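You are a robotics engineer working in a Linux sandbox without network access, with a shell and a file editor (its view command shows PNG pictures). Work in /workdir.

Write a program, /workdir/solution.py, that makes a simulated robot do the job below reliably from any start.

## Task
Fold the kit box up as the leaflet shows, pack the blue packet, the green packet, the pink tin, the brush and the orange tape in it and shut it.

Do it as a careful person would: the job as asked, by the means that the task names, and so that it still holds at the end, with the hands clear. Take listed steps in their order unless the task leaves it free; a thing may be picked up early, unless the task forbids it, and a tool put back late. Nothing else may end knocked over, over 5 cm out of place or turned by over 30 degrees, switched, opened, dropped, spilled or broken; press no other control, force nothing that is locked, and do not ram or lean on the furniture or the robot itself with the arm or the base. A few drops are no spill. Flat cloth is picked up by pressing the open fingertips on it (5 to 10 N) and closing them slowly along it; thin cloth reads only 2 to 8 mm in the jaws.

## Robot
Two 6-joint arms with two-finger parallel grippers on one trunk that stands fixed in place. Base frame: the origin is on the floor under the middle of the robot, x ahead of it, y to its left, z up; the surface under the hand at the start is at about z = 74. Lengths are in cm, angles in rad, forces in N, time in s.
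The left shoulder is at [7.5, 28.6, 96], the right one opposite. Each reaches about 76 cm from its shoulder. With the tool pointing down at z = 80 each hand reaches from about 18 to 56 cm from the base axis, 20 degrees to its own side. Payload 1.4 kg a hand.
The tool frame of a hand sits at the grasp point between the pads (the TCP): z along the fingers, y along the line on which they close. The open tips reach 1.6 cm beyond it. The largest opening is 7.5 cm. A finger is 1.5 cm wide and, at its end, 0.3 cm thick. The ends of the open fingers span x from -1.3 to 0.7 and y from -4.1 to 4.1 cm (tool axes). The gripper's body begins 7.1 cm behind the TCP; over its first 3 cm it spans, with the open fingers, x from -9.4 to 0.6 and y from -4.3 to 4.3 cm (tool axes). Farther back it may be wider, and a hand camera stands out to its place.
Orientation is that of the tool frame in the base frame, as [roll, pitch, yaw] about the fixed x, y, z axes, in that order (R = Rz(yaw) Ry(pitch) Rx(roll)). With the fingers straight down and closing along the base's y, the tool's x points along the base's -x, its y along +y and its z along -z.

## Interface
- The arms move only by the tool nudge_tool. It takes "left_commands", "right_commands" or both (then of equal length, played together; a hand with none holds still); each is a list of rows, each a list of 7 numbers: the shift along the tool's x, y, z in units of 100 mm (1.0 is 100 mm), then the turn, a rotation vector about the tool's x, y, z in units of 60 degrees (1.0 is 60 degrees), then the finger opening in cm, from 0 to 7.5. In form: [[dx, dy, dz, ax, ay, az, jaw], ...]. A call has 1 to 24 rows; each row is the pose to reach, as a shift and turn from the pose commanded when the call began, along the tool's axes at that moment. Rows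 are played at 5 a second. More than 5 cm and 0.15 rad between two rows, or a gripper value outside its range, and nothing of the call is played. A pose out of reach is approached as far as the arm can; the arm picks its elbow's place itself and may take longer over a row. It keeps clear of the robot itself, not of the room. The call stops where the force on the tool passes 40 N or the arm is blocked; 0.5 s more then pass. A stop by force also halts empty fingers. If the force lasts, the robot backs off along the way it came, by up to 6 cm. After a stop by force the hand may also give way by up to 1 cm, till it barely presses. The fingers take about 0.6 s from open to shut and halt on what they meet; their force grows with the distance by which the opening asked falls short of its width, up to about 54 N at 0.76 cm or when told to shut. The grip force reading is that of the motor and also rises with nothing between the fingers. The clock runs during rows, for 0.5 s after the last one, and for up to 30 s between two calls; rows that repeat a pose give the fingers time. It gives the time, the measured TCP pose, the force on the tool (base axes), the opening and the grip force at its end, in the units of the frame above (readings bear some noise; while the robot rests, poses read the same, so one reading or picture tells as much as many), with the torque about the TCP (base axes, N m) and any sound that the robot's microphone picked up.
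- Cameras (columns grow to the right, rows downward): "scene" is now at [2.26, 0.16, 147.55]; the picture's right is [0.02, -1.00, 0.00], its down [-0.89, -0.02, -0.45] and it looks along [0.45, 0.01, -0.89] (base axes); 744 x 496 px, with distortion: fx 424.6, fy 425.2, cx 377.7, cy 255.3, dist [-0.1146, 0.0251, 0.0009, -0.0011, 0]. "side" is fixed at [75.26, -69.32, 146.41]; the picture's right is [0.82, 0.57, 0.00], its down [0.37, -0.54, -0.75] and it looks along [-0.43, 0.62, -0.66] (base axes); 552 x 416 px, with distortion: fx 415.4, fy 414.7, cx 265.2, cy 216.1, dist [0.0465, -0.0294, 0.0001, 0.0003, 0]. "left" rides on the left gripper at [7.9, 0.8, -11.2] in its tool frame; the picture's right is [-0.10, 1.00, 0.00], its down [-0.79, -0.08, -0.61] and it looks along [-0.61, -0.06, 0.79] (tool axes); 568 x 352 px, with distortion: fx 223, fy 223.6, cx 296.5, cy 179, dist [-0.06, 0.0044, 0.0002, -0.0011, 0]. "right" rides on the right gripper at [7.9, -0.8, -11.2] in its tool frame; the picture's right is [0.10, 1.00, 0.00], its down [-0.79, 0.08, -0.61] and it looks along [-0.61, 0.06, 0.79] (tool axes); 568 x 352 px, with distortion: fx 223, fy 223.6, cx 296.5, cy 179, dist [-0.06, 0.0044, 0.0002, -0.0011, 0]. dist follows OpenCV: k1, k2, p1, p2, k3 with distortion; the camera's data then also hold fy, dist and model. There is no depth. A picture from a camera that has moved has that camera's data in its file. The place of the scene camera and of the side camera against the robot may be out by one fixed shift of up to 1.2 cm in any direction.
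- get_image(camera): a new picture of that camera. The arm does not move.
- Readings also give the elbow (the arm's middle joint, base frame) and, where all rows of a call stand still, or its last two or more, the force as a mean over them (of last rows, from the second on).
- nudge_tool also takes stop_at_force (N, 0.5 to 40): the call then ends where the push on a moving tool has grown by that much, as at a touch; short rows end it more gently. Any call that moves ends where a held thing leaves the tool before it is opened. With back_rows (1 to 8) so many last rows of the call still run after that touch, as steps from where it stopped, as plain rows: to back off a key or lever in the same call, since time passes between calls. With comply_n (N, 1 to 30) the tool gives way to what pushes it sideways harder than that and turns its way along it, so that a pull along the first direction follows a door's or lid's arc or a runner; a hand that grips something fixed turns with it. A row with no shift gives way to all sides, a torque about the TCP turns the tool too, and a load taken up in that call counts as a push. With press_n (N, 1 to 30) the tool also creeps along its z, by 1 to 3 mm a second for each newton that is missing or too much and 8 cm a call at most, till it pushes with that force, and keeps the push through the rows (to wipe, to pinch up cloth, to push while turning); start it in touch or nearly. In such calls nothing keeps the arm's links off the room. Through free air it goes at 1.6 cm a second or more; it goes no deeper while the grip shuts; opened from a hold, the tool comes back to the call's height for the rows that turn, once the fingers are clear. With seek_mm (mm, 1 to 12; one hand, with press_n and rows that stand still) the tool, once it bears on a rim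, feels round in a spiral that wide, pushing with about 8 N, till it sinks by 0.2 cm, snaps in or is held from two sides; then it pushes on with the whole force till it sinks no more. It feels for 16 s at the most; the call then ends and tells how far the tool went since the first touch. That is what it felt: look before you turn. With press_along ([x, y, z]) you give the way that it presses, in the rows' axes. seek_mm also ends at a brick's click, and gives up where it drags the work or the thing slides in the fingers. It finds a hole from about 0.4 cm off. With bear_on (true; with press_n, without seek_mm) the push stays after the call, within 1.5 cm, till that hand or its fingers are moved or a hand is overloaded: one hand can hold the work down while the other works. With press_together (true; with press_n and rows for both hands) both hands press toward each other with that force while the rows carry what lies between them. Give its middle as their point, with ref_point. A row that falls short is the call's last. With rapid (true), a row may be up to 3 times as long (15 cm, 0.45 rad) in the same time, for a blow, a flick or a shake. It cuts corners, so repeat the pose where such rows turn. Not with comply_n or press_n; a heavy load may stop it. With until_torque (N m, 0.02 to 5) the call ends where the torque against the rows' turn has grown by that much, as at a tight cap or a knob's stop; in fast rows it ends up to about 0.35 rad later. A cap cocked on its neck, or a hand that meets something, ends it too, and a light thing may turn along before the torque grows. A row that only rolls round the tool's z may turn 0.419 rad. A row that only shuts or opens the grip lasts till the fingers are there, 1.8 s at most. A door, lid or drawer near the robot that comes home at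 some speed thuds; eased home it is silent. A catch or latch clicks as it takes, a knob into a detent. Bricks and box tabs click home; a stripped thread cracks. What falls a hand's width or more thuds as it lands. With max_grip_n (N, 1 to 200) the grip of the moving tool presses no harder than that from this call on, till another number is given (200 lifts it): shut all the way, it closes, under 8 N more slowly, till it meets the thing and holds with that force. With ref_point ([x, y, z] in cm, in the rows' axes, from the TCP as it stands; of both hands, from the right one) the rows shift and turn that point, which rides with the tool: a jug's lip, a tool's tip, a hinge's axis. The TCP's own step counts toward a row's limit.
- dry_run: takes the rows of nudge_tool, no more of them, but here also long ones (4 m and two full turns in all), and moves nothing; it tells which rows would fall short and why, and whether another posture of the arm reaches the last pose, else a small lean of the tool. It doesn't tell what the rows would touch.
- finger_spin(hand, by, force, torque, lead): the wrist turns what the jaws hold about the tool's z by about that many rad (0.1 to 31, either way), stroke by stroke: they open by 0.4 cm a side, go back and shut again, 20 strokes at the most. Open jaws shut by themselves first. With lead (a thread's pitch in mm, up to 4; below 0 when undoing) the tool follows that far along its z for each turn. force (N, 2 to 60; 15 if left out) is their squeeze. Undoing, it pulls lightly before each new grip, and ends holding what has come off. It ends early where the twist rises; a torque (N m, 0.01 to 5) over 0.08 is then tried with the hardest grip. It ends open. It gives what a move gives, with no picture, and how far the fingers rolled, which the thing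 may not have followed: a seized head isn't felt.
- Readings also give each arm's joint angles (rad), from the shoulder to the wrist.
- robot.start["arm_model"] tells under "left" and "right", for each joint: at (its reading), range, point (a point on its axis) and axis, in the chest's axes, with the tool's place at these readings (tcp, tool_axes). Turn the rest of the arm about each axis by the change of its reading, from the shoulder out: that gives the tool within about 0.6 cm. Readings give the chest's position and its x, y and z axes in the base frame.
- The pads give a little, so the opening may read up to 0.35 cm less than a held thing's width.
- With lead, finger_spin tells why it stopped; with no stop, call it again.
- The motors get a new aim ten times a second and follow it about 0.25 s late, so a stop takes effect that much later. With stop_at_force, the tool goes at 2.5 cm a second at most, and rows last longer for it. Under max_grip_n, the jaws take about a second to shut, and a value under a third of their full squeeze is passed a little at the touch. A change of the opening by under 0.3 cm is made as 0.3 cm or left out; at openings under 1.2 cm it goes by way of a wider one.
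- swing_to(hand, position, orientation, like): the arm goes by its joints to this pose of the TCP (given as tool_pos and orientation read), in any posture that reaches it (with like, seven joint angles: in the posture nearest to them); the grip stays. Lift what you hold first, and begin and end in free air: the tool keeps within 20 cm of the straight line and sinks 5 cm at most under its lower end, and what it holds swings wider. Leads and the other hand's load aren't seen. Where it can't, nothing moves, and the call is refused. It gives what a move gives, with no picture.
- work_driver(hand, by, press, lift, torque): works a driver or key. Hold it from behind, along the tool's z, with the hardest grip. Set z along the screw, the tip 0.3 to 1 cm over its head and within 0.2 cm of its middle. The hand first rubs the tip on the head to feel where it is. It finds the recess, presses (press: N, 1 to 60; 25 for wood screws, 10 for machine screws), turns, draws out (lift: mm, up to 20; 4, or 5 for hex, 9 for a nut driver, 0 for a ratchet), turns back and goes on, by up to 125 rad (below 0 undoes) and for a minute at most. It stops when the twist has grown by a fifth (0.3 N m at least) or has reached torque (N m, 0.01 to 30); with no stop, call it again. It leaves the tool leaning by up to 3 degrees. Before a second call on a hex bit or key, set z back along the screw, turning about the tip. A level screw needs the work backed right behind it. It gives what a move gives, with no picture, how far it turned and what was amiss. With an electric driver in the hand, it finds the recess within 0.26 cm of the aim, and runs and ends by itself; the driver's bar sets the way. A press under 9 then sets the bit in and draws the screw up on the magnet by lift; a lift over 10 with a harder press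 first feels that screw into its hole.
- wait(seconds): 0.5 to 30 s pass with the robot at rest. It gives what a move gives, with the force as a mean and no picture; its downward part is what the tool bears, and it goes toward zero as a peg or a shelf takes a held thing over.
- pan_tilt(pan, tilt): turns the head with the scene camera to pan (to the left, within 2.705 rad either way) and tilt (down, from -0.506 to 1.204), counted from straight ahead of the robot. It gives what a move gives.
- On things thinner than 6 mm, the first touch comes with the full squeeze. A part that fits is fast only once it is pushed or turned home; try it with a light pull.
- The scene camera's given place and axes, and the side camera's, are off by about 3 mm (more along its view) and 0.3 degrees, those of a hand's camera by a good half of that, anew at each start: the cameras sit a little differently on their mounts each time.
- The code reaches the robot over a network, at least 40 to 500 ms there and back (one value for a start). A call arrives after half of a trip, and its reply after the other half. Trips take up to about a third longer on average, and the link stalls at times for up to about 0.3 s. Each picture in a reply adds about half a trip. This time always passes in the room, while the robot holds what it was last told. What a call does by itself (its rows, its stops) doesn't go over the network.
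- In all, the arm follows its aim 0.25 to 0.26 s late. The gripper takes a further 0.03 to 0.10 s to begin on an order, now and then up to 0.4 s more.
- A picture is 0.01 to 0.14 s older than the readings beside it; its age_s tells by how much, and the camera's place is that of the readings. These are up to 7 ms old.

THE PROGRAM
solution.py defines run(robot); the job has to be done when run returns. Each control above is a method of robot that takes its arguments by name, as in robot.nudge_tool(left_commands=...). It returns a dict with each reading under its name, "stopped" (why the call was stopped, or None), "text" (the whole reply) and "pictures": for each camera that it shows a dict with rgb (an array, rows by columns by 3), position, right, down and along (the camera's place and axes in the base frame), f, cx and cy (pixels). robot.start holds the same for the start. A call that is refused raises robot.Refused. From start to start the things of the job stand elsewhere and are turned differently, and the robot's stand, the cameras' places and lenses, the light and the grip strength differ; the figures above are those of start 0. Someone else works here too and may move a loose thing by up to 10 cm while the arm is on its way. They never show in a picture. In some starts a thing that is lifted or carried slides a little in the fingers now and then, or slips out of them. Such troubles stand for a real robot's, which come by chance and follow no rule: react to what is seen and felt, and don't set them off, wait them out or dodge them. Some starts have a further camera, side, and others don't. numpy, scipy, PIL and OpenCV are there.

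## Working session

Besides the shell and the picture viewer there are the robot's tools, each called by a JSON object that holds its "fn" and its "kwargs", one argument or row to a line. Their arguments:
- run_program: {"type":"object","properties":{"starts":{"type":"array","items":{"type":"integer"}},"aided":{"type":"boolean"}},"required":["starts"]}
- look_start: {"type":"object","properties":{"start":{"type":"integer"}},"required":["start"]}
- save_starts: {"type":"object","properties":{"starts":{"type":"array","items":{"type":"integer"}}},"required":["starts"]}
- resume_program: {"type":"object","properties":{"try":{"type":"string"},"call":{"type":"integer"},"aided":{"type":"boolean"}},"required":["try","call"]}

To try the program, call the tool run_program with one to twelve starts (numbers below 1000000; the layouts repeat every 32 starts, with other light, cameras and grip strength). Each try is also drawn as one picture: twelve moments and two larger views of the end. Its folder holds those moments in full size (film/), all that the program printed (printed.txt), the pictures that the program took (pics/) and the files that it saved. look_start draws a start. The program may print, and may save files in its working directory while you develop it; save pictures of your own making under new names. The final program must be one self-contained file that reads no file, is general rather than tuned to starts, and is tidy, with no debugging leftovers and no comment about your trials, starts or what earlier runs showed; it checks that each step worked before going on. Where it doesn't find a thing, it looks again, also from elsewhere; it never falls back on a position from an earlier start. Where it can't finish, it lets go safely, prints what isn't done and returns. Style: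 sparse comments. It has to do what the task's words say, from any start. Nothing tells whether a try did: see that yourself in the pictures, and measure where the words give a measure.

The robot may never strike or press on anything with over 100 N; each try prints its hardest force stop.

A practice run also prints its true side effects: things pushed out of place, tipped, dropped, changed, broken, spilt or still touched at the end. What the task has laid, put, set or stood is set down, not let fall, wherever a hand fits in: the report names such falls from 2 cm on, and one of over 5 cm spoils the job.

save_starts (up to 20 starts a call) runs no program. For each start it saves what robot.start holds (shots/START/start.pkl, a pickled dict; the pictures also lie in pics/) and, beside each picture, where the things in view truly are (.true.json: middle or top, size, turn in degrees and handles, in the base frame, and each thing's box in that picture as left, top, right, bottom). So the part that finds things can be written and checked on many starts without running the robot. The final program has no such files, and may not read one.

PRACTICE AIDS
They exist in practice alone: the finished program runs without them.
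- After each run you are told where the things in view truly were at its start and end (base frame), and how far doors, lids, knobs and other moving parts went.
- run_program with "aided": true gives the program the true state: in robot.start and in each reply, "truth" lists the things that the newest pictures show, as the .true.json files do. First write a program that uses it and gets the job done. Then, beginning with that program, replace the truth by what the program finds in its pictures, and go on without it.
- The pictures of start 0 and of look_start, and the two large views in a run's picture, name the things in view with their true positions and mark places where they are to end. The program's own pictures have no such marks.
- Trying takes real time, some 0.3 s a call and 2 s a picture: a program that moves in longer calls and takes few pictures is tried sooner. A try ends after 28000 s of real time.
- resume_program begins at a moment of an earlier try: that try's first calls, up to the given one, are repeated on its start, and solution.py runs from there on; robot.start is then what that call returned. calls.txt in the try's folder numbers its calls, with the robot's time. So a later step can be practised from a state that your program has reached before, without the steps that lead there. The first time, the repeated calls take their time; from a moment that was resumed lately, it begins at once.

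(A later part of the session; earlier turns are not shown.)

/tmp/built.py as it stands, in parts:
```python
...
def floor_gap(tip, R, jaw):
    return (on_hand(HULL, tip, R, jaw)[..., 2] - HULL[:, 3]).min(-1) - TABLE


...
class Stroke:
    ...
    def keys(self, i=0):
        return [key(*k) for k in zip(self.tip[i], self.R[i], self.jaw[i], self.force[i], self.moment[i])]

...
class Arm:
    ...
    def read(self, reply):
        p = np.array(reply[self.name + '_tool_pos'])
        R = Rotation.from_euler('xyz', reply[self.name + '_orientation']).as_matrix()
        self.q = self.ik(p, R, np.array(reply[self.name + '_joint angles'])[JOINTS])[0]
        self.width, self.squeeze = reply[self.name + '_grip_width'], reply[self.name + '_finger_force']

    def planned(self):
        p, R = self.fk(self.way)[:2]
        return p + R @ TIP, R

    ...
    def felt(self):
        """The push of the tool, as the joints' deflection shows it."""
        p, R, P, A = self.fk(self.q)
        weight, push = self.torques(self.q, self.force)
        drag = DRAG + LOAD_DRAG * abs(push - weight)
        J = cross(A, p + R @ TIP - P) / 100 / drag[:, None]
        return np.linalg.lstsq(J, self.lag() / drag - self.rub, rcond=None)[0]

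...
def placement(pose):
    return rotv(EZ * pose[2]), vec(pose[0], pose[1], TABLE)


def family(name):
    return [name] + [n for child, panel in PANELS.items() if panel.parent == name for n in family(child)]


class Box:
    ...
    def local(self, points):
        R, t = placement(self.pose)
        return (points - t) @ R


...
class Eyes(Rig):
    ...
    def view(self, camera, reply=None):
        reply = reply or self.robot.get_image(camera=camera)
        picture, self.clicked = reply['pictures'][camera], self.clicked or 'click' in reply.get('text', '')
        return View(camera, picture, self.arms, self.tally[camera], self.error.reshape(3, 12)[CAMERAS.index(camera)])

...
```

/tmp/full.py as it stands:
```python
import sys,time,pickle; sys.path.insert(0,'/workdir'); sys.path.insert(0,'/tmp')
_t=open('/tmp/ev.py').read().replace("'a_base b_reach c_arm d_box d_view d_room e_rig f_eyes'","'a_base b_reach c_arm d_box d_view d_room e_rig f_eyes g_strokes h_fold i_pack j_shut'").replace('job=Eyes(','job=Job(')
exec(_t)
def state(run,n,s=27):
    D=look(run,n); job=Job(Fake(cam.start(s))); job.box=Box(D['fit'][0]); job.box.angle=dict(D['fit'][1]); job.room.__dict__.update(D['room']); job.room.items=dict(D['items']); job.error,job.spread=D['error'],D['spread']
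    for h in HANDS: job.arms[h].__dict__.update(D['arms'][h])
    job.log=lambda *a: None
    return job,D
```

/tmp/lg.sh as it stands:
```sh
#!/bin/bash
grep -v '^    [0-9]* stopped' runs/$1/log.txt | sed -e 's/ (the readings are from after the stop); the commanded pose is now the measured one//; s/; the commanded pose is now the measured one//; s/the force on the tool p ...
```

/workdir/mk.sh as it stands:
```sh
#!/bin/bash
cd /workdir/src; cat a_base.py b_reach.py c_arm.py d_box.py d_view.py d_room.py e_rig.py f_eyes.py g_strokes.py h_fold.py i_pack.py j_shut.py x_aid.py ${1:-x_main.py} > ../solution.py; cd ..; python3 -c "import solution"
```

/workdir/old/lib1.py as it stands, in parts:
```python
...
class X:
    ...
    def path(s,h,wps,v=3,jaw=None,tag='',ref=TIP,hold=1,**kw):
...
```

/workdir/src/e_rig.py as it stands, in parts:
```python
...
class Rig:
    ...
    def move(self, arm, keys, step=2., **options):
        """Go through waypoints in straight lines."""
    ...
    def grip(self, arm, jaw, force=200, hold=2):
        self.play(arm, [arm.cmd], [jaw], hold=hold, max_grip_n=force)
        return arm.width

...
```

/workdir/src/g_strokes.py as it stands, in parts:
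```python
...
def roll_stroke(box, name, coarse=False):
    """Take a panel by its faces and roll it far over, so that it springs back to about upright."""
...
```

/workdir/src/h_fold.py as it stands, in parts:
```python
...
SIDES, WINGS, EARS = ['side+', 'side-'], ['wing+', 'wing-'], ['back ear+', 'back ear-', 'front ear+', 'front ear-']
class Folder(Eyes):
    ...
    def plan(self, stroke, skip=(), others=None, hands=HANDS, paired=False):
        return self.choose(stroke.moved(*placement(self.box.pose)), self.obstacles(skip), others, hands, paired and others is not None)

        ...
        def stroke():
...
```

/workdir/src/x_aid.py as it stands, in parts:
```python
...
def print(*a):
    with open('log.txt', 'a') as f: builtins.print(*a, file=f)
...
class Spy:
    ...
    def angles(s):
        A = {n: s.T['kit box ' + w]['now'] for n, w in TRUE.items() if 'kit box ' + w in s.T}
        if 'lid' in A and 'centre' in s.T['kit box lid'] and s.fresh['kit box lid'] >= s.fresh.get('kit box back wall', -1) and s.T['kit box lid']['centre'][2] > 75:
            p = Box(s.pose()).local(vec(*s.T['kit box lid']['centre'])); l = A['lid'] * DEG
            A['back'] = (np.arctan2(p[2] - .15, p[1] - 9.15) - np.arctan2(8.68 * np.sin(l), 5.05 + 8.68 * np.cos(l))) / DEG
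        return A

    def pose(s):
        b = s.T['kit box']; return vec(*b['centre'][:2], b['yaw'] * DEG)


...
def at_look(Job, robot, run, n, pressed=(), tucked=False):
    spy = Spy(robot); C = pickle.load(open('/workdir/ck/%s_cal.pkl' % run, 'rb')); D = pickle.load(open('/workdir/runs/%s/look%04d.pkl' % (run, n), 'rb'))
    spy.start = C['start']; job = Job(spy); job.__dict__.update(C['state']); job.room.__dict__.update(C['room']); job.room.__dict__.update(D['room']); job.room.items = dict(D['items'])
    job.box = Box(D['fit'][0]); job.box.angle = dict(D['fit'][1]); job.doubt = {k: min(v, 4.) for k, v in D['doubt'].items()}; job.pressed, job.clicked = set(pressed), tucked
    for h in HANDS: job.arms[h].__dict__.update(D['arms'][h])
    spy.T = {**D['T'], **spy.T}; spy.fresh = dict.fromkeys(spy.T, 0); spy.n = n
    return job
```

```bash
cd /workdir; /tmp/lg.sh 109_start41 150 | awk '/checkpoint front/{p=1} p' | grep -v "File\|\^\^\| cap " | sed -e 's/\] \[[-0-9. ]*\]/]/' | cut -c1-128 | head -90
```

```text
checkpoint front call 474
488 1089s pinch l m0.1 wing+ [42.] | [36 -4 22.] [-0.4 -0.3 0.3] top 90~82 fe+ 90~90 w+ 15/20
499 1110s roll l m0.8 wing+ [151.] 0.2 | [37 -4 23.] w+ 79/80
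510 1134s slide r m5.5 [37.4 -3.7 0.4] | [43 -4 -1.] [-0.4 -0.4 -0.6] 
524 1172s pinch l m0.6 wing- [37.] | [43 -4 0.] [-0.4 -0.5 0.2] w- 19/16
folding the wing-: the left arm stopped in row 4 (left hand): 40 N
536 1200s review None | [43 -4 0.] 
folding the wing-: the left arm stopped in row 5 (left hand): 44 N
548 1223s review None | [43 -3 2.] w- 12/13
561 1257s pinch l m0.6 wing- [37.] | [43 -3 2.] [-0.3 -0.4 0.3] be- 84/88 w- 26/24
folding the wing-: the left arm stopped in row 4 (left hand): 46 N
572 1277s review None | [43 -3 2.] w- 19/20
582 1296s slide r m6.3 [42.7 -3.1 0 ] | [41 -0 -6.] [-0.4 -0.3 -0.4] top 90/77
folding the wing-: the left arm stopped in row 5 (left hand): 40 N
595 1320s review None | [41 -0 -6.] 
folding the wing-: the left arm stopped in row 4 (left hand): 40 N
607 1344s review None | [41 -0 -6.] 
folding the wing-: the left arm stopped in row 2 (left hand): 48 N
619 1363s review None | [41 -0 -6.] be+ 78/81
629 1382s slide r m6.6 [41.2 -0.4 -0.1] | [41 -3 -6.] [-0.4 -0.4 -0.1] 
folding the wing-: the left arm stopped in row 5 (left hand): 40 N
642 1407s review None | [41 -3 -6.] 
folding the wing-: the left arm stopped in row 4 (left hand): 43 N
656 1434s review None | [41 -3 -6.] 
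folding the wing-: the left arm stopped in row 4 (left hand): 49 N
667 1454s review None | [41 -3 -6.] 
679 1476s slide r m6.6 [41.3 -3.2 -0.1] | [43 -3 1.] [-0.4 -0.3 -0.5] 
folding the wing-: the left arm stopped in row 5 (left hand): 40 N
692 1503s review None | [43 -3 1.] 
folding the wing-: the left arm stopped in row 4 (left hand): 46 N
703 1525s review None | [43 -3 1.] 
folding the wing-: the left arm stopped in row 4 (left hand): 46 N
715 1547s review None | [43 -3 3.] 
725 1566s slide r m6.6 [43 -3.1 0.1] | [43 -0 3.] [-0.4 -0.2 -0.2] 
738 1596s roll l m0.7 wing- [130.] 0.2 | [42 0 1.] w- 69/68
751 1630s pinch l m0.6 flap [37.] | [42 1 1.] [-0.3 -0.4 -0.1] fla 14/18
762 1650s roll l m4.7 flap [118.] 0.2 | [43 0 2.] fla 58/61
checkpoint flaps call 763
776 1678s flatten l m2.9 wing+ | [43 0 2.] w+ 93/94
790 1710s flatten l m4.6 wing- | [43 0 2.] w- 92/94
checkpoint wings call 792
803 1743s carry r m5.6 blue packet 12 1.12 4.45 4.45 [-5.6 3.8 0.4] | [43 0 2.] fla 54~60
807 1747s packed None blue packet [-5.6 3.8] | [43 0 2.] 
818 1776s carry r m6.2 green packet 24 0.4 3.93 3.93 [4.4 4.1 0.4] | [42 0 2.] 
822 1780s packed None green packet [4.3 4.2] | [43 0 2.] w- 96~94
833 1808s carry r m1.1 pink tin 12 2.37 4.49 4.49 [3 -3.1 0.4] | [43 0 2.] 
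837 1812s packed None pink tin [3 -2.8] | [43 0 2.] 
848 1844s carry l m1.5 brush 34 -0.65 3.0 2.92 [-0.3 3.4 1.4] | [43 0 2.] 
852 1848s packed None brush [-0.2 3.7] | [43 0 2.] 
 853 the left forearm leant on something, up to 7 N
 856 the left forearm leant on something, up to 12 N / stopped in row 7 (left hand): the arm was blocked
packing the orange tape: the left arm stopped in row 7 (left hand): the arm was blocked
 859 the left forearm leant on something, up to 17 N
863 1869s review None | [43 0 2.] 
 865 the left forearm leant on something, up to 30 N / stopped in row 10 (left hand): the arm was blocked
packing the orange tape: the left arm stopped in row 10 (left hand): the arm was blocked
 866 the left forearm leant on something, up to 7 N
872 1884s review None | [43 0 2.] 
 879 the left forearm leant on something, up to 23 N
packing the orange tape: missed the orange tape
 880 the left forearm leant on something, up to 14 N
 881 the left forearm leant on something, up to 4 N
 882 the left forearm leant on something, up to 6 N
885 1916s review None | [43 0 2.] 
896 1940s carry l m2.2 orange tape 12 1.45 4.84 4.84 [-4.1 -3.1 1.1] | [43 0 2.] 
900 1944s packed None orange tape [-4.1 -3.5] | [43 0 2.] 
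packing the brush: the brush is not under the hand
909 1966s review None | [43 0 2.] 
packing the brush: the brush is not under the hand
925 1994s review None | [43 0 2.] 
packing the brush: the brush is not under the hand
942 2023s review None | [43 0 2.] 
packing the brush: the brush is not under the hand
958 2049s review None | [43 0 2.] 
packing the brush: the brush is not under the hand
975 2079s review None | [43 0 2.] 
checkpoint pack call 988
1001 2120s slide r m3.0 [42.7 0.3 0 ] | [39 0 1.] [-0.6 -0.4 -0.7] 
folding the back ear+: no postures for both hands
1007 2135s review None | [39 -0 2.] 
1018 2152s slide r m3.7 [39.1 -0.1 0 ] | [38 -3 1.] [-0.4 -0.4 -0.5] top 90/73
 1022 right hand out of reach, approached as far as the arm can: row 7 (row 7: the arm would meet the robot's body; short by 1.6
folding the back ear+: the right arm fell short
1028 2172s review None | [38 -4 2.] be- 84/85
 1032 right hand out of reach, approached as far as the arm can: row 6 (row 6: the arm would meet the robot's body; short by 0.3
folding the back ear+: the right arm fell short
1038 2191s review None | [37 -5 3.] 
1049 2210s slide l m2.4 [37.3 -5.1 0 ] | [37 -2 2.] [-0.4 -1 0.1] sh0.79 
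1064 2250s ear l m1.1 back ear+ [170.] 0.43 | [39 -3 8.] be- 78/84 w- 91~93
1073 2268s ear l m0.5 back ear+ [170.] 0.45 | [39 -4 11.] 
```

```bash
cd /workdir; sed -n '528,534p;565,569p' runs/109_start41/calls.txt | cut -c1-200; python3 - <<'E'
exec(open('/tmp/full.py').read())
import glob
print([f[-8:-4] for f in sorted(glob.glob('runs/109_start41/look05[2-7]*.pkl'))])
job,D=state('109_start41',528 if os.path.exists('runs/109_start41/look0528.pkl') else 529) if 0 else (None,None)
E
```

```text
528 1186.2 s get_image
529 1188.5 s nudge_tool
530 1189.7 s nudge_tool
531 1191.4 s nudge_tool
532 1193.8 s nudge_tool
533 1194.8 s swing_to
534 1195.9 s swing_to
565 1265.3 s nudge_tool
566 1266.3 s swing_to
567 1267.5 s nudge_tool
568 1269.2 s nudge_tool
569 1271.2 s nudge_tool
['0524', '0528', '0536', '0539', '0548', '0551', '0561', '0564', '0572', '0575']
```

```bash
cd /workdir; grep "stopped in" runs/109_start41/log.txt | head -8 | cut -c1-60; python3 - <<'E'
exec(open('/tmp/full.py').read())
np.set_printoptions(precision=1,suppress=True,linewidth=200)
for n0,n in ((524,528),(561,564),(572,575)):
    job,D=state('109_start41',n0); job.last=None
    job2,D2=state('109_start41',n)
    a=job2.arms['left']; tip,R=a.pose(); R0=placement(job2.box.pose)[0]
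    print(n,job2.box.angle['wing-'],D2['T']['kit box left lid wing']['now'],'tip',job2.box.local(tip),'z',R0.T@R[:,2]*10,'x',R0.T@R[:,0]*10,'jaw',a.jaw,'q',a.q, 'near',job.room.near)
    p=job.plan(roll_stroke(job.box,'wing-'),family('wing-')); print(p.hand,p.margins,p.stroke.risk,p.stroke.top)
    for k in p.keys[:6]: print('   ',k[0],k[2],k[3],round(floor_gap(k[0],k[1],k[2]),1), 'outer', (k[0]-k[1][:,1]*k[2]/2*np.sign(k[1][0,1])))
E
```

```text
    64 stopped in row 13 (left hand): the arm was blocked (h
folding the side+: the left arm stopped in row 13 (left hand
    100 stopped in row 13 (left hand): the arm was blocked (
folding the side+: the left arm stopped in row 13 (left hand
    113 stopped in row 1 (left hand): the arm was blocked (h
folding the side+: the left arm stopped in row 1 (left hand)
    440 stopped in row 15 (right hand): the arm was blocked;
rolling the front wall over: the right arm stopped in row 15
528 18.086316520997038 15.9 tip [-14.   22.7   4.7] z [ 4.1 -1.1 -9.1] x [-0.4 -9.9  1. ] jaw 4.106465648534903 q [ 0.3 -0.1  2.9 -0.1  1.6  1.7] near 24.25
left [ 1.4  6.8  3.6  8.8  6.2  5.3 10.7  7.7 11.1] [1.5] [130.]
    [29.1 19.1 78.7] 4.106465648534903 [0. 0. 0.] 8.2 outer [27.2 19.  77.9]
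    [30.6 19.1 75.3] 4.106465648534903 [0. 0. 0.] 4.8 outer [28.7 19.1 74.5]
    [30.7 19.1 75. ] 4.106465648534903 [ 0.  0. -3.] 4.5 outer [28.9 19.1 74.2]
    [32.  19.1 75. ] 4.106465648534903 [ 0.  0. -3.] 4.5 outer [30.2 19.1 74.2]
    [31.2 19.1 74.7] 2.3064656485349033 [ 0.  0. -3.] 4.5 outer [30.2 19.1 74.2]
    [32.3 19.1 77.3] 0.0 [ 0.   0.  -2.4] 7.6 outer [32.3 19.1 77.3]
564 26.074968248700184 24.4 tip [-14.1  21.1   5.1] z [ 3.3 -5.9 -7.4] x [ 2.4  8.1 -5.4] jaw 3.765985003194912 q [ 0.4 -0.2  3.  -0.3  1.2 -1.2] near 24.25
left [ 0.6  6.5  3.   3.   9.   2.8 10.8  4.2  8. ] [1.1] [138.]
    [27.8 17.3 79.1] 3.7659850031949116 [0. 0. 0.] 6.9 outer [26.1 17.2 78.4]
    [29.4 17.3 75.5] 3.7659850031949116 [0. 0. 0.] 3.3 outer [27.7 17.3 74.8]
    [29.4 17.3 75.5] 3.7659850031949116 [0. 0. 0.] 3.3 outer [27.7 17.3 74.8]
    [30.7 17.4 75.5] 3.7659850031949116 [0. 0. 0.] 3.3 outer [29.  17.3 74.8]
    [29.9 17.3 75.2] 1.9659850031949115 [0. 0. 0.] 3.3 outer [29.  17.3 74.8]
    [30.9 17.4 77.4] 0.0 [ 0.   0.  -2.4] 5.6 outer [30.9 17.4 77.4]
575 19.172817414318185 19.8 tip [-17.8  46.1  22.9] z [ 1.6  1.  -9.8] x [-8.3 -5.3 -1.9] jaw 7.5 q [-0.6 -0.2  2.   1.2  1.6 -0.1] near 24.25
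left [ 0.4  6.5  3.   3.   3.7  2.  10.6  4.2  8. ] [1.9] [138.]
    [27.9 17.3 78.7] 4.102193885098188 [0. 0. 0.] 6.4 outer [26.  17.3 77.9]
    [29.3 17.4 75.4] 4.102193885098188 [0. 0. 0.] 3.1 outer [27.5 17.3 74.6]
    [29.4 17.4 75.1] 4.102193885098188 [ 0.  0. -3.] 2.8 outer [27.6 17.3 74.3]
    [30.7 17.4 75.1] 4.102193885098188 [ 0.  0. -3.] 2.8 outer [28.9 17.4 74.3]
    [29.9 17.4 74.8] 2.3021938850981885 [ 0.  0. -3.] 2.8 outer [28.9 17.4 74.3]
    [31.  17.4 77.4] 0.0 [ 0.   0.  -2.4] 5.6 outer [31.  17.4 77.4]
```

```bash
cd /workdir; grep "^    [567][0-9][0-9] stopped" runs/109_start41/log.txt | head -12 | cut -c1-110; ls runs/109_start41/ | grep -v look | head; cat > /tmp/p10.py <<'E'

class Trial(Dev, Job):
    def play(self, arm, aims, jaws, *a, **k):
        try: return super().play(arm, aims, jaws, *a, **k)
        finally:
            r = self.robot.reply; T = self.robot.angles()
            print(self.robot.n, arm.name[0], 'tip', self.box.local(arm.pose()[0]), 'plan', self.box.local(arm.planned()[0]), 'w %.1f' % arm.width, 'F', np.array(r[arm.name + '_contact_force']), arm.felt(), 'q', arm.q, 'wing', T.get('wing-'))


def run(robot):
    job = at_look(Trial, robot, '109_start41', 528, SIDES, True)
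    try:
        job.last = None
        plan = job.plan(roll_stroke(job.box, 'wing-'), family('wing-'))
        keys = plan.keys; arm = plan.arm
        for k in keys[:5]: job.move(arm, [k], step=1.)
        job.view('left'); job.view('scene'); job.view('side') if 0 else 0
        for j in (1.5, .8, 0): job.grip(arm, j); job.view('left')
        job.move(arm, keys[5:6], step=1.)
    except Exception:
        import traceback; print(traceback.format_exc()[-160:])
E
./mk.sh /tmp/p10.py
```

```text
    529 stopped in row 4 (left hand): the force on the tool passed its limit at 40 N (the readings are from af
    541 stopped in row 5 (left hand): the force on the tool passed its limit at 44 N (the readings are from af
    565 stopped in row 4 (left hand): the force on the tool passed its limit at 46 N (the readings are from af
    588 stopped in row 5 (left hand): the force on the tool passed its limit at 40 N (the readings are from af
    600 stopped in row 4 (left hand): the force on the tool passed its limit at 40 N (the readings are from af
    612 stopped in row 2 (left hand): the force on the tool passed its limit at 48 N (the readings are from af
    635 stopped in row 5 (left hand): the force on the tool passed its limit at 40 N (the readings are from af
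    648 stopped in row 4 (left hand): the force on the tool passed its limit at 43 N (the readings are from af
    660 stopped in row 4 (left hand): the force on the tool passed its limit at 49 N (the readings are from af
    685 stopped in row 5 (left hand): the force on the tool passed its limit at 40 N (the readings are from af
    696 stopped in row 4 (left hand): the force on the tool passed its limit at 46 N (the readings are from af
    708 stopped in row 4 (left hand): the force on the tool passed its limit at 46 N (the readings are from af
calls.txt
film
film.png
forces.txt
log.txt
pics
printed.txt
solution.py
```

{"fn": "resume_program", "kwargs": {
  "try": "109_start41",
  "call": 528,
  "aided": true
}}

```text
start 41: the program ran to its end; ended at 1194 s after 5 calls; force stops 1, the hardest at 43 N; side effects: none; picture: runs/115_start41/film.png
truly, at the start (base frame, cm): kit box middle [45.4, 5.5, 74.1], turned 38.0 degrees; blue packet middle [32.1, -30.2, 74.9], turned 56.0 degrees; kit box inside top [45.3, 5.7, 74.3], turned 38.0 degrees; green packet middle [46.7, -33.5, 74.9], turned -21.0 degrees; pink tin middle [57.4, -23.6, 74.8], turned 35.0 degrees; brush middle [63.5, 46.6, 74.9], turned 135.0 degrees; orange tape middle [35.7, 57.0, 74.9], turned 71.0 degrees; kit box lid flap middle [24.7, 32.1, 74.1], turned to 0.0 degrees (shut 90.0, open 0.0); kit box right lid wing middle [40.3, 31.1, 74.1], turned to 0.0 degrees (shut 90.0, open 0.0); kit box lid middle [31.3, 23.6, 74.1], turned to -0.0 degrees (shut 90.0, open 0.0); kit box right back ear middle [48.2, 22.6, 74.1], turned to 0.0 degrees (shut 90.0, open 0.0); kit box left front ear middle [42.6, -11.5, 74.1], turned to 0.0 degrees (shut 90.0, open 0.0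); kit box left lid wing middle [21.9, 16.7, 74.1], turned to 0.0 degrees (shut 90.0, open 0.0)
truly, at the end (base frame, cm): kit box middle [43.5, -3.1, 74.2], turned 1.0 degrees; blue packet middle [32.1, -30.2, 74.9], turned 56.0 degrees; kit box inside top [43.5, -2.9, 74.3], turned 1.0 degrees; green packet middle [46.7, -33.5, 74.9], turned -21.0 degrees; pink tin middle [57.4, -23.6, 74.8], turned 35.0 degrees; brush middle [63.5, 46.6, 74.9], turned 135.0 degrees; orange tape middle [35.7, 57.0, 74.9], turned 71.0 degrees; kit box left lid wing middle [31.4, 20.0, 74.6], turned to 12.6 degrees (shut 90.0, open 0.0); kit box lid middle [43.1, 19.8, 74.1], turned to 0.0 degrees (shut 90.0, open 0.0); kit box left back ear middle [36.0, 5.7, 76.8], turned to 88.2 degrees (shut 90.0, open 0.0); kit box lid flap middle [42.9, 30.6, 74.2], turned to 0.9 degrees (shut 90.0, open 0.0); kit box back wall middle [43.3, 8.6, 74.2], turned to -0.0 degrees (shut 90.0, open 0.0); kit box left side middle [33.3, -3.3, 76.7], turned to 88.8 degrees (shut 90.0, open 0.0); kit box right lid wing middle [53.1, 20.4, 76.1], turned to 80.3 degrees (shut 90.0, open 0.0); kit box right back ear middle [50.7, 6.3, 76.8], turned to 81.0 degrees (shut 90.0, open 0.0); kit box left front ear middle [36.4, -12.1, 76.8], turned to 89.6 degrees (shut 90.0, open 0.0)
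truly, parts that move: kit box lid flap turns from 90 (shut) to 0 (open) degrees: 0 at the start, 0 to 0.9 on the way, 0.9 at the end; kit box right lid wing turns from 90 (shut) to 0 (open) degrees: 0 at the start, 0 to 153 on the way, 80.3 at the end; kit box lid turns from 90 (shut) to 0 (open) degrees: -0 at the start, -0.2 to 1.7 on the way, 0 at the end; kit box right back ear turns from 90 (shut) to 0 (open) degrees: 0 at the start, -33.2 to 144.8 on the way, 81 at the end; kit box left front ear turns from 90 (shut) to 0 (open) degrees: 0 at the start, -55.4 to 166.8 on the way, 89.6 at the end; kit box left lid wing turns from 90 (shut) to 0 (open) degrees: 0 at the start, 0 to 41.2 on the way, 12.6 at the end; kit box back wall turns from 90 (shut) to 0 (open) degrees: -0 at the start, -2.2 to 2.4 on the way, -0 at the end; kit box left back ear turns from 90 (shut) to 0 (open) degrees: 0 at the start, -55.4 to 165.2 on the way, 88.2 at the end
```

```bash
cd /workdir; /tmp/lg.sh 115_start41 200 | head -30
```

```text
529 l tip [-13.8 22.7 4.8] plan [-14.1 22.8 4.6] w 4.1 F [-0.1 0.2 1.4] [0.9 -0.8 -2.6] q [0.3 -0.1 2.9 -0.1 1.6 1.7] wing 15.9
530 l tip [-13.1 22.9 1.2] plan [-12.6 22.8 1.3] w 4.1 F [-5.6 2.9 9.8] [5.5 -4.1 -11.9] q [0.3 0.2 2.9 -0.3 1.6 1.7] wing 15.9
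531 l tip [-13.1 22.9 1.2] plan [-12.5 22.8 1 ] w 4.1 F [-7.1 4.8 19.9] [9.6 -7.4 -24.6] q [0.3 0.2 2.9 -0.3 1.6 1.7] wing 15.9
532 l tip [-13.2 22.9 0.9] plan [-11.2 22.8 1 ] w 4.1 F [-10.9 8.4 32.9] [12.1 -8.9 -29.8] q [0.2 0.2 2.8 -0.3 1.6 1.7] wing 15.9
533 l tip [-13.6 22.9 0.9] plan [-13.6 22.9 0.9] w 3.0 F [-3.5 2.7 8.9] [-3.2 2.6 8.2] q [0.2 0.2 2.8 -0.3 1.6 1.7] wing 12.6
stopped in row 2 (left hand): 43 N
```

```bash
cd /workdir; wc -l src/*; cat mk.sh; cat /tmp/lg.sh; ls runs | tail -15
```

```text
    90 src/a_base.py
   134 src/b_reach.py
   126 src/c_arm.py
    94 src/d_box.py
   167 src/d_room.py
   174 src/d_view.py
   223 src/e_rig.py
   205 src/f_eyes.py
   309 src/g_strokes.py
   368 src/h_fold.py
   161 src/i_pack.py
   104 src/j_shut.py
   110 src/x_aid.py
    39 src/x_eyes.py
    19 src/x_main.py
  2323 total
#!/bin/bash
cd /workdir/src; cat a_base.py b_reach.py c_arm.py d_box.py d_view.py d_room.py e_rig.py f_eyes.py g_strokes.py h_fold.py i_pack.py j_shut.py x_aid.py ${1:-x_main.py} > ../solution.py; cd ..; python3 -c "import solution"
#!/bin/bash
grep -v '^    [0-9]* stopped' runs/$1/log.txt | sed -e 's/ (the readings are from after the stop); the commanded pose is now the measured one//; s/; the commanded pose is now the measured one//; s/the force on the tool passed its limit at//; s/  */ /g; s/\[ /[/g; s/\. / /g' | cut -c1-${2:-170}
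109_start38
109_start41
109_start45
109_start48
109_start53
109_start57
109_start61
109_start62
109_start63
110_start45
111_start45
112_start45
113_start45
114_start45
115_start41
```

```bash
cd /workdir; cat src/a_base.py src/b_reach.py src/c_arm.py
```

```text
import re

import numpy as np
import cv2
from scipy.spatial.transform import Rotation

DEG = np.pi / 180
EX, EY, EZ = np.eye(3)
HANDS = ('left', 'right')
OTHER = dict(left='right', right='left')
TABLE = 74.
TIP = np.array([0.05, 0., 1.6])


class Trouble(Exception):
    """A step that did not work."""


class Cramped(Trouble):
    """A step that the arms cannot do with the box where it is."""


def vec(*a):
    return np.array(a, float)


def norm(v):
    return np.linalg.norm(v, axis=-1)


def unit(v):
    v = np.asarray(v, float)
    return v / norm(v)[..., None]


def dot(a, b):
    return (a * b).sum(-1)


def cross(a, b):
    a, b = np.asarray(a, float), np.asarray(b, float)
    return a[..., [1, 2, 0]] * b[..., [2, 0, 1]] - a[..., [2, 0, 1]] * b[..., [1, 2, 0]]


def along(amount, direction):
    return np.asarray(amount, float)[..., None] * direction


def turned(R, v):
    return (R @ np.asarray(v, float)[..., None])[..., 0]


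def skew(a):
    return cross(np.eye(3), np.asarray(a, float)[..., None, :])


def spin(axis, angle):
    K, a = skew(axis), np.asarray(angle, float)[..., None, None]
    return np.eye(3) + np.sin(a) * K + (1 - np.cos(a)) * (K @ K)


def rotv(v):
    v = np.asarray(v, float)
    if v.ndim == 1:
        return cv2.Rodrigues(v)[0]
    return spin(v / (norm(v)[..., None] + 1e-12), norm(v))


def logr(R):
    w = vec(R[2, 1] - R[1, 2], R[0, 2] - R[2, 0], R[1, 0] - R[0, 1]) / 2
    s, c = np.sqrt(w @ w), (R[0, 0] + R[1, 1] + R[2, 2] - 1) / 2
    if c < -0.9:
        return Rotation.from_matrix(R).as_rotvec()
    return w * (np.arctan2(s, c) / s if s > 1e-9 else 1.)


def frame(z, x):
    z, x = np.broadcast_arrays(unit(z), np.asarray(x, float))
    x = unit(x - along(dot(z, x), z))
    return np.stack([x, cross(z, x), z], -1)


def wrap(a, period=2 * np.pi):
    return (a + period / 2) % period - period / 2


def grid(*values):
    """Every combination of the values, one flat array for each."""
    return [a.ravel() for a in np.meshgrid(*[np.asarray(v, float) for v in values], indexing='ij')]


# ---------------------------------------------------------------- reach and clearance

LOW, HIGH = vec(-2.58, -1.54, .3, -1.54, .03, -2.06), vec(3.02, 2.06, 3.05, 1.54, 3.11, 2.06)
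# x, y, z, radius, share of the jaw's opening in y
BALLS = np.array([[-4.4, 0, -12, 3.2, 0], [7.9, 0, -11.2, 2.2, 0], [3, 0, -12, 1, 0], [-4.4, 0, -16.7, 3.6, 0]] +
                 [[x, y * s, z, r, k * s] for s in (1, -1) for x, y, z, r, k in
                  ((-1.2, 2.6, -8.6, 2.5, 0), (-7.6, 2.6, -8.6, 2.5, 0), (-1.3, .8, -2.8, 1.9, .5),
                   (-1.2, 1.3, -5.8, 2, .5), (-5.2, 1.3, -5.8, 2, .5))])
RADII = np.r_[BALLS[:, 3], 4.2, 4.5, 4, 4.5, 6.5, 7]
HULL = np.array([[7.9, 0, -11.2, 2.8, 0], [-4.4, 0, -16.7, 4, 0]] +
                [[x, y * s, z, r, k * s] for s in (1, -1) for x, y, z, r, k in
                 ((-9.4, 4.3, -7.1, 1, 0), (.6, 4.3, -7.1, 0, 0), (-8, 2.8, -5.8, .5, .5), (.7, 2.8, -5.8, 0, .5))])


def pitched(out, angle):
    return along(np.sin(angle), out) + along(np.cos(angle), EZ)


def on_hand(table, tip, R, jaw):
    local = table[:, :3] - TIP + along(np.asarray(jaw)[..., None] * table[:, 4], EY)
    return tip[..., None, :] + local @ np.swapaxes(R, -1, -2)


def posture(side, tip, R):
    """Nominal joint angles, spare reach (cm) and points on the forearm for arrays of fingertip poses."""
    z, x = R[..., 2], R[..., 0]
    w = tip - 4.41 * x - 18.25 * z
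    turn = np.arctan2(w[..., 1] - 30 * side, w[..., 0] - 6)
    out = along(np.cos(turn), EX) + along(np.sin(turn), EY)
    n = cross(EZ, out)
    pitch = np.arctan2(dot(z, out), z[..., 2]) % (2 * np.pi)
    link = pitched(out, pitch)
    wrist, shoulder = w - 7.39 * link, vec(6, 30 * side, 96) + 2 * out
    a, b = dot(wrist - shoulder, out), wrist[..., 2] - 96
    d = np.hypot(a, b)
    bend = np.arccos(np.clip((d * d - 26.4 ** 2 - 25.22 ** 2) / (2 * 26.4 * 25.22), -1, 1))
    lift = np.arctan2(a, b) - np.arctan2(25.22 * np.sin(bend), 26.4 + 25.22 * np.cos(bend))
    inward = cross(n, link)
    q = np.stack([-side * turn, lift, bend + .242, pitch - lift - bend - .242,
                  np.pi / 2 + side * np.arcsin(np.clip(dot(z, n), -1, 1)),
                  -side * np.arctan2(dot(cross(inward, x), z), dot(inward, x))], -1)
    spare = np.minimum(51.3 - d, 20 * np.minimum(q - LOW, HIGH - q).min(-1))
    elbow = shoulder + 26.4 * pitched(out, lift)
    return q, spare, np.stack([w - 5 * inward] + [wrist + (elbow - wrist) * t for t in (0, .25, .5, .75, 1)], -2)


def tip_pose(side, q):
    """The inverse of posture."""
    turn, lift, bend, pitch, yaw, roll = np.moveaxis(q, -1, 0)
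    out = along(np.cos(turn), EX) + along(-side * np.sin(turn), EY)
    n, link = cross(EZ, out), pitched(out, lift + bend + pitch)
    z = along(np.sin(yaw), link) - along(side * np.cos(yaw), n)
    x = turned(spin(z, -side * roll), cross(n, link))
    w = vec(6, 30 * side, 96) + 2 * out + 26.4 * pitched(out, lift) + 25.22 * pitched(out, lift + bend - .242) + 7.39 * link
    return w + 4.41 * x + 18.25 * z, frame(z, x)


def covering(tip, R, jaw, forearm):
    return np.concatenate([on_hand(BALLS, tip, R, jaw), forearm], -2)


def plate_gap(balls):
    return (np.hypot(np.maximum(balls[..., 0] - 16, 0), np.maximum(balls[..., 2] - 90, 0)) - RADII).min(-1) - 1


def arm_gap(balls, others):
    """Gap between arrays of covered arms and one list of covered arms."""
    others, radii = others.reshape(-1, 3), np.resize(RADII, others.size // 3)
    square = dot(balls, balls)[..., None] + dot(others, others) - 2 * balls @ others.T
    return ((np.sqrt(np.maximum(square, 0)) - radii).min(-1) - RADII).min(-1)


def floor_gap(tip, R, jaw):
    return (on_hand(HULL, tip, R, jaw)[..., 2] - HULL[:, 3]).min(-1) - TABLE


def hand_gap(tip, R, jaw, points):
    """A lower bound of the distance from the hand to the nearest of the points."""
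    x, y, z = np.moveaxis((points - tip[..., None, :]) @ R, -1, 0)
    y, back = abs(y), -z
    wide = y - np.asarray(jaw)[..., None] / 2
    finger = np.maximum.reduce([x - .65, (-x - .65 - back) * .71, -x - 8, -wide, (wide - .3 - .34 * back) * .95, z, back - 8.7])
    body = np.maximum.reduce([x - .6, -x - 9.4, y - 4.3, 8.7 - back, back - 22])
    camera = np.maximum.reduce([x - 10.2, -x, y - 2.8, 10.4 - back, back - 15.5])
    return np.minimum(np.minimum(finger, body), camera).min(-1, initial=99.)


def strained(tip, R, force):
    """Roughly the pose to command so that the fingertips push with that force; and the wrist's twist."""
    lever = R @ vec(4.41, 0, 21.1)
    twist = cross(lever, force) / 900
    return tip + cross(twist, lever) + .2 * force, rotv(twist) @ R, norm(twist)


def leanings(limit, step=10, rolls=24):
    """Tool orientations that point down within so many degrees."""
    a, b, roll = grid(*[np.arange(-limit, limit + 1, step)] * 2, np.arange(rolls) * 2 * np.pi / rolls)
    return (rotv((along(a, EX) + along(b, EY)) * DEG) @ spin(EZ, roll) @ frame(-EZ, -EX))[np.hypot(a, b) <= limit + 3]


def key(tip, R, jaw=0., force=(0, 0, 0), moment=(0, 0, 0)):
    """A waypoint: fingertip pose, opening and the push that the hand is to exert there."""
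    return [np.asarray(v, float) for v in (tip, R, jaw, force, moment)]


class Stroke:
    """Alternative runs of waypoints, as arrays over (alternative, waypoint)."""

    def __init__(self, keys, cost=0., end=0., **traits):
        shapes = ((3,), (3, 3), (), (3,), (3,))
        n = np.broadcast_shapes((1,), *[v.shape[:v.ndim - len(s)] for k in keys for v, s in zip(k, shapes)])
        self.tip, self.R, self.jaw, self.force, self.moment = (
            np.stack([np.broadcast_to(k[i], n + s) for k in keys], 1) for i, s in enumerate(shapes))
        self.cost, self.end, self.index = np.zeros(n) + cost, np.zeros(n) + end, np.arange(n[0])
        self.__dict__.update(traits)

    def only(self, chosen):
        new = Stroke.__new__(Stroke)
        new.__dict__ = {name: v[chosen] for name, v in self.__dict__.items()}
        return new

    def moved(self, R, t):
        new = self.only(slice(None))
        new.tip, new.R, new.force, new.moment = self.tip @ R.T + t, R @ self.R, self.force @ R.T, self.moment @ R.T
        return new

    def keys(self, i=0):
        return [key(*k) for k in zip(self.tip[i], self.R[i], self.jaw[i], self.force[i], self.moment[i])]

    def balls(self, side):
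        poses = (self.tip, self.R), strained(self.tip, self.R, self.force)[:2]
        return np.concatenate([covering(tip, R, self.jaw, posture(side, tip, R)[2]) for tip, R in poses], 1)


# ---------------------------------------------------------------- arms

JOINTS = [0, 1, 3, 4, 5, 6]
STIFF = vec(80, 80, 80, 10, 10, 10)                      # N m / rad
DRAG, LOAD_DRAG = vec(.42, .42, .36, .11, .115, .115), 0.15
FLEX = vec(.04, .04, .03, .42, .35, .35) * DEG           # rad / N m, beyond the encoders
PLAY = vec(.16, .07, .02, .03, .08, .06) * DEG


class Arm:
    """Kinematics of one arm and a model of its soft joints."""

    def __init__(self, name, start):
        m, chest = start['arm_model'][name], np.array(start['chest position'])
        self.name, self.side = name, 1 if name == 'left' else -1
        self.q0 = np.array(m['at'])[JOINTS]
        self.lo, self.hi = np.array(m['range'])[JOINTS].T
        self.points = np.array(m['point'])[JOINTS] + chest
        self.axes = np.array([unit(m['axis'][j]) for j in JOINTS])
        self.gens = [(skew(a), skew(a) @ skew(a)) for a in self.axes]
        self.p0 = np.array(m['tcp']) + chest
        self.R0 = Rotation.from_matrix(np.array(m['tool_axes']).T).as_matrix()
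        self.offset = np.zeros(6)
        self.read(start)
        self.cmd = self.q.copy()
        self.aim = self.fk(self.q)[:2]
        self.jaw = self.width
        self.rub = np.zeros(6)
        self.force = np.zeros(6)
        self.goal = None
        self.way = self.q.copy()
        self.lost = False

    def fk(self, q):
        R, t = np.eye(3), np.zeros(3)
        P, A = np.empty((6, 3)), np.empty((6, 3))
        d = q - self.q0
        s, c = np.sin(d), 1 - np.cos(d)
        for i, (K, KK) in enumerate(self.gens):
            P[i], A[i] = R @ self.points[i] + t, R @ self.axes[i]
            R = R + R @ (s[i] * K + c[i] * KK)
            t = P[i] - R @ self.points[i]
        return R @ self.p0 + t, R @ self.R0, P, A

    def ik(self, p, R, q, steps=40):
        """Joint angles for a TCP pose, and what is left of the error in cm."""
        q = np.array(q, float)
        for _ in range(steps):
            pc, Rc, P, A = self.fk(q)
            e = np.concatenate([p - pc, 20 * logr(R @ Rc.T)])
            if e @ e < 1e-5:
                break
            J = np.vstack([cross(A, pc - P).T, 20 * A.T])
            d = np.linalg.solve(J.T @ J + np.eye(6) * min(4., .05 + e @ e), J.T @ e)
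            new = np.clip(q + d * min(1., .5 / max(abs(d).max(), 1e-9)), self.lo, self.hi)
            if abs(new - q).max() < 1e-5:
                break
            q = new
        return q, float(np.sqrt(e @ e))

    def read(self, reply):
        p = np.array(reply[self.name + '_tool_pos'])
        R = Rotation.from_euler('xyz', reply[self.name + '_orientation']).as_matrix()
        self.q = self.ik(p, R, np.array(reply[self.name + '_joint angles'])[JOINTS])[0]
        self.width, self.squeeze = reply[self.name + '_grip_width'], reply[self.name + '_finger_force']

    def planned(self):
        p, R = self.fk(self.way)[:2]
        return p + R @ TIP, R

    def balls(self):
        poses = self.planned(), (self.aim[0] + self.aim[1] @ TIP, self.aim[1])
        return np.array([covering(tip, R, self.jaw, posture(self.side, tip, R)[2]) for tip, R in poses])

    def lose_track(self, cmd):
        self.cmd, self.aim, self.goal = cmd, self.fk(cmd)[:2], None
        self.force = np.zeros(6)
        self.way, self.lost = self.true_q(), True

    def torques(self, q, force):
        """Joint torques of the arm's weight and of a push by the tool."""
        p, R, P, A = self.fk(q)
        mass = vec(0, 1.2, 1., .45, .35, .6) * 9.8
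        at = np.array([P[0], (P[1] + P[2]) / 2, (P[2] + P[3]) / 2, P[4], P[5], p + R @ vec(-4, 0, -8)])
        moment = np.cumsum((mass[:, None] * at)[::-1], 0)[::-1] - np.cumsum(mass[::-1])[::-1, None] * P
        weight = (cross(moment, -EZ) * A).sum(1) / 100
        return weight, (cross(A, p + R @ TIP - P) @ force[:3] + A @ force[3:]) / 100

    def hidden(self, q, force, rub):
        """True joint angles minus read ones."""
        weight, push = self.torques(q, force)
        return self.offset + FLEX * (weight - push) - PLAY * rub

    def true_q(self):
        return self.q + self.hidden(self.q, self.force, self.rub)

    def pose(self):
        p, R = self.fk(self.true_q())[:2]
        return p + R @ TIP, R

    def lag(self):
        """Joint torques that the motors exert beyond the arm's weight."""
        return (self.cmd - self.q) * STIFF

    def felt(self):
        """The push of the tool, as the joints' deflection shows it."""
        p, R, P, A = self.fk(self.q)
        weight, push = self.torques(self.q, self.force)
        drag = DRAG + LOAD_DRAG * abs(push - weight)
        J = cross(A, p + R @ TIP - P) / 100 / drag[:, None]
        return np.linalg.lstsq(J, self.lag() / drag - self.rub, rcond=None)[0]

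    def commands(self, track):
        """Motor aims for a list of (true joint angles, push): deflection and friction are added in."""
        out, last, rub = [], self.q if self.goal is None else self.goal, self.rub
        for theta, force in track:
            weight, push = self.torques(theta, force)
            q = theta - self.offset - FLEX * (weight - push)
            rub = np.clip(rub + (q - last) / (0.12 * DEG), -1, 1)
            last = q
            drag = DRAG + LOAD_DRAG * abs(push - weight)
            out.append(np.clip(q + PLAY * rub + (push + rub * drag) / STIFF, self.lo + .004, self.hi - .004))
        self.rub, self.goal, self.force, self.way = rub, last, np.array(track[-1][1], float), track[-1][0]
        return out
```

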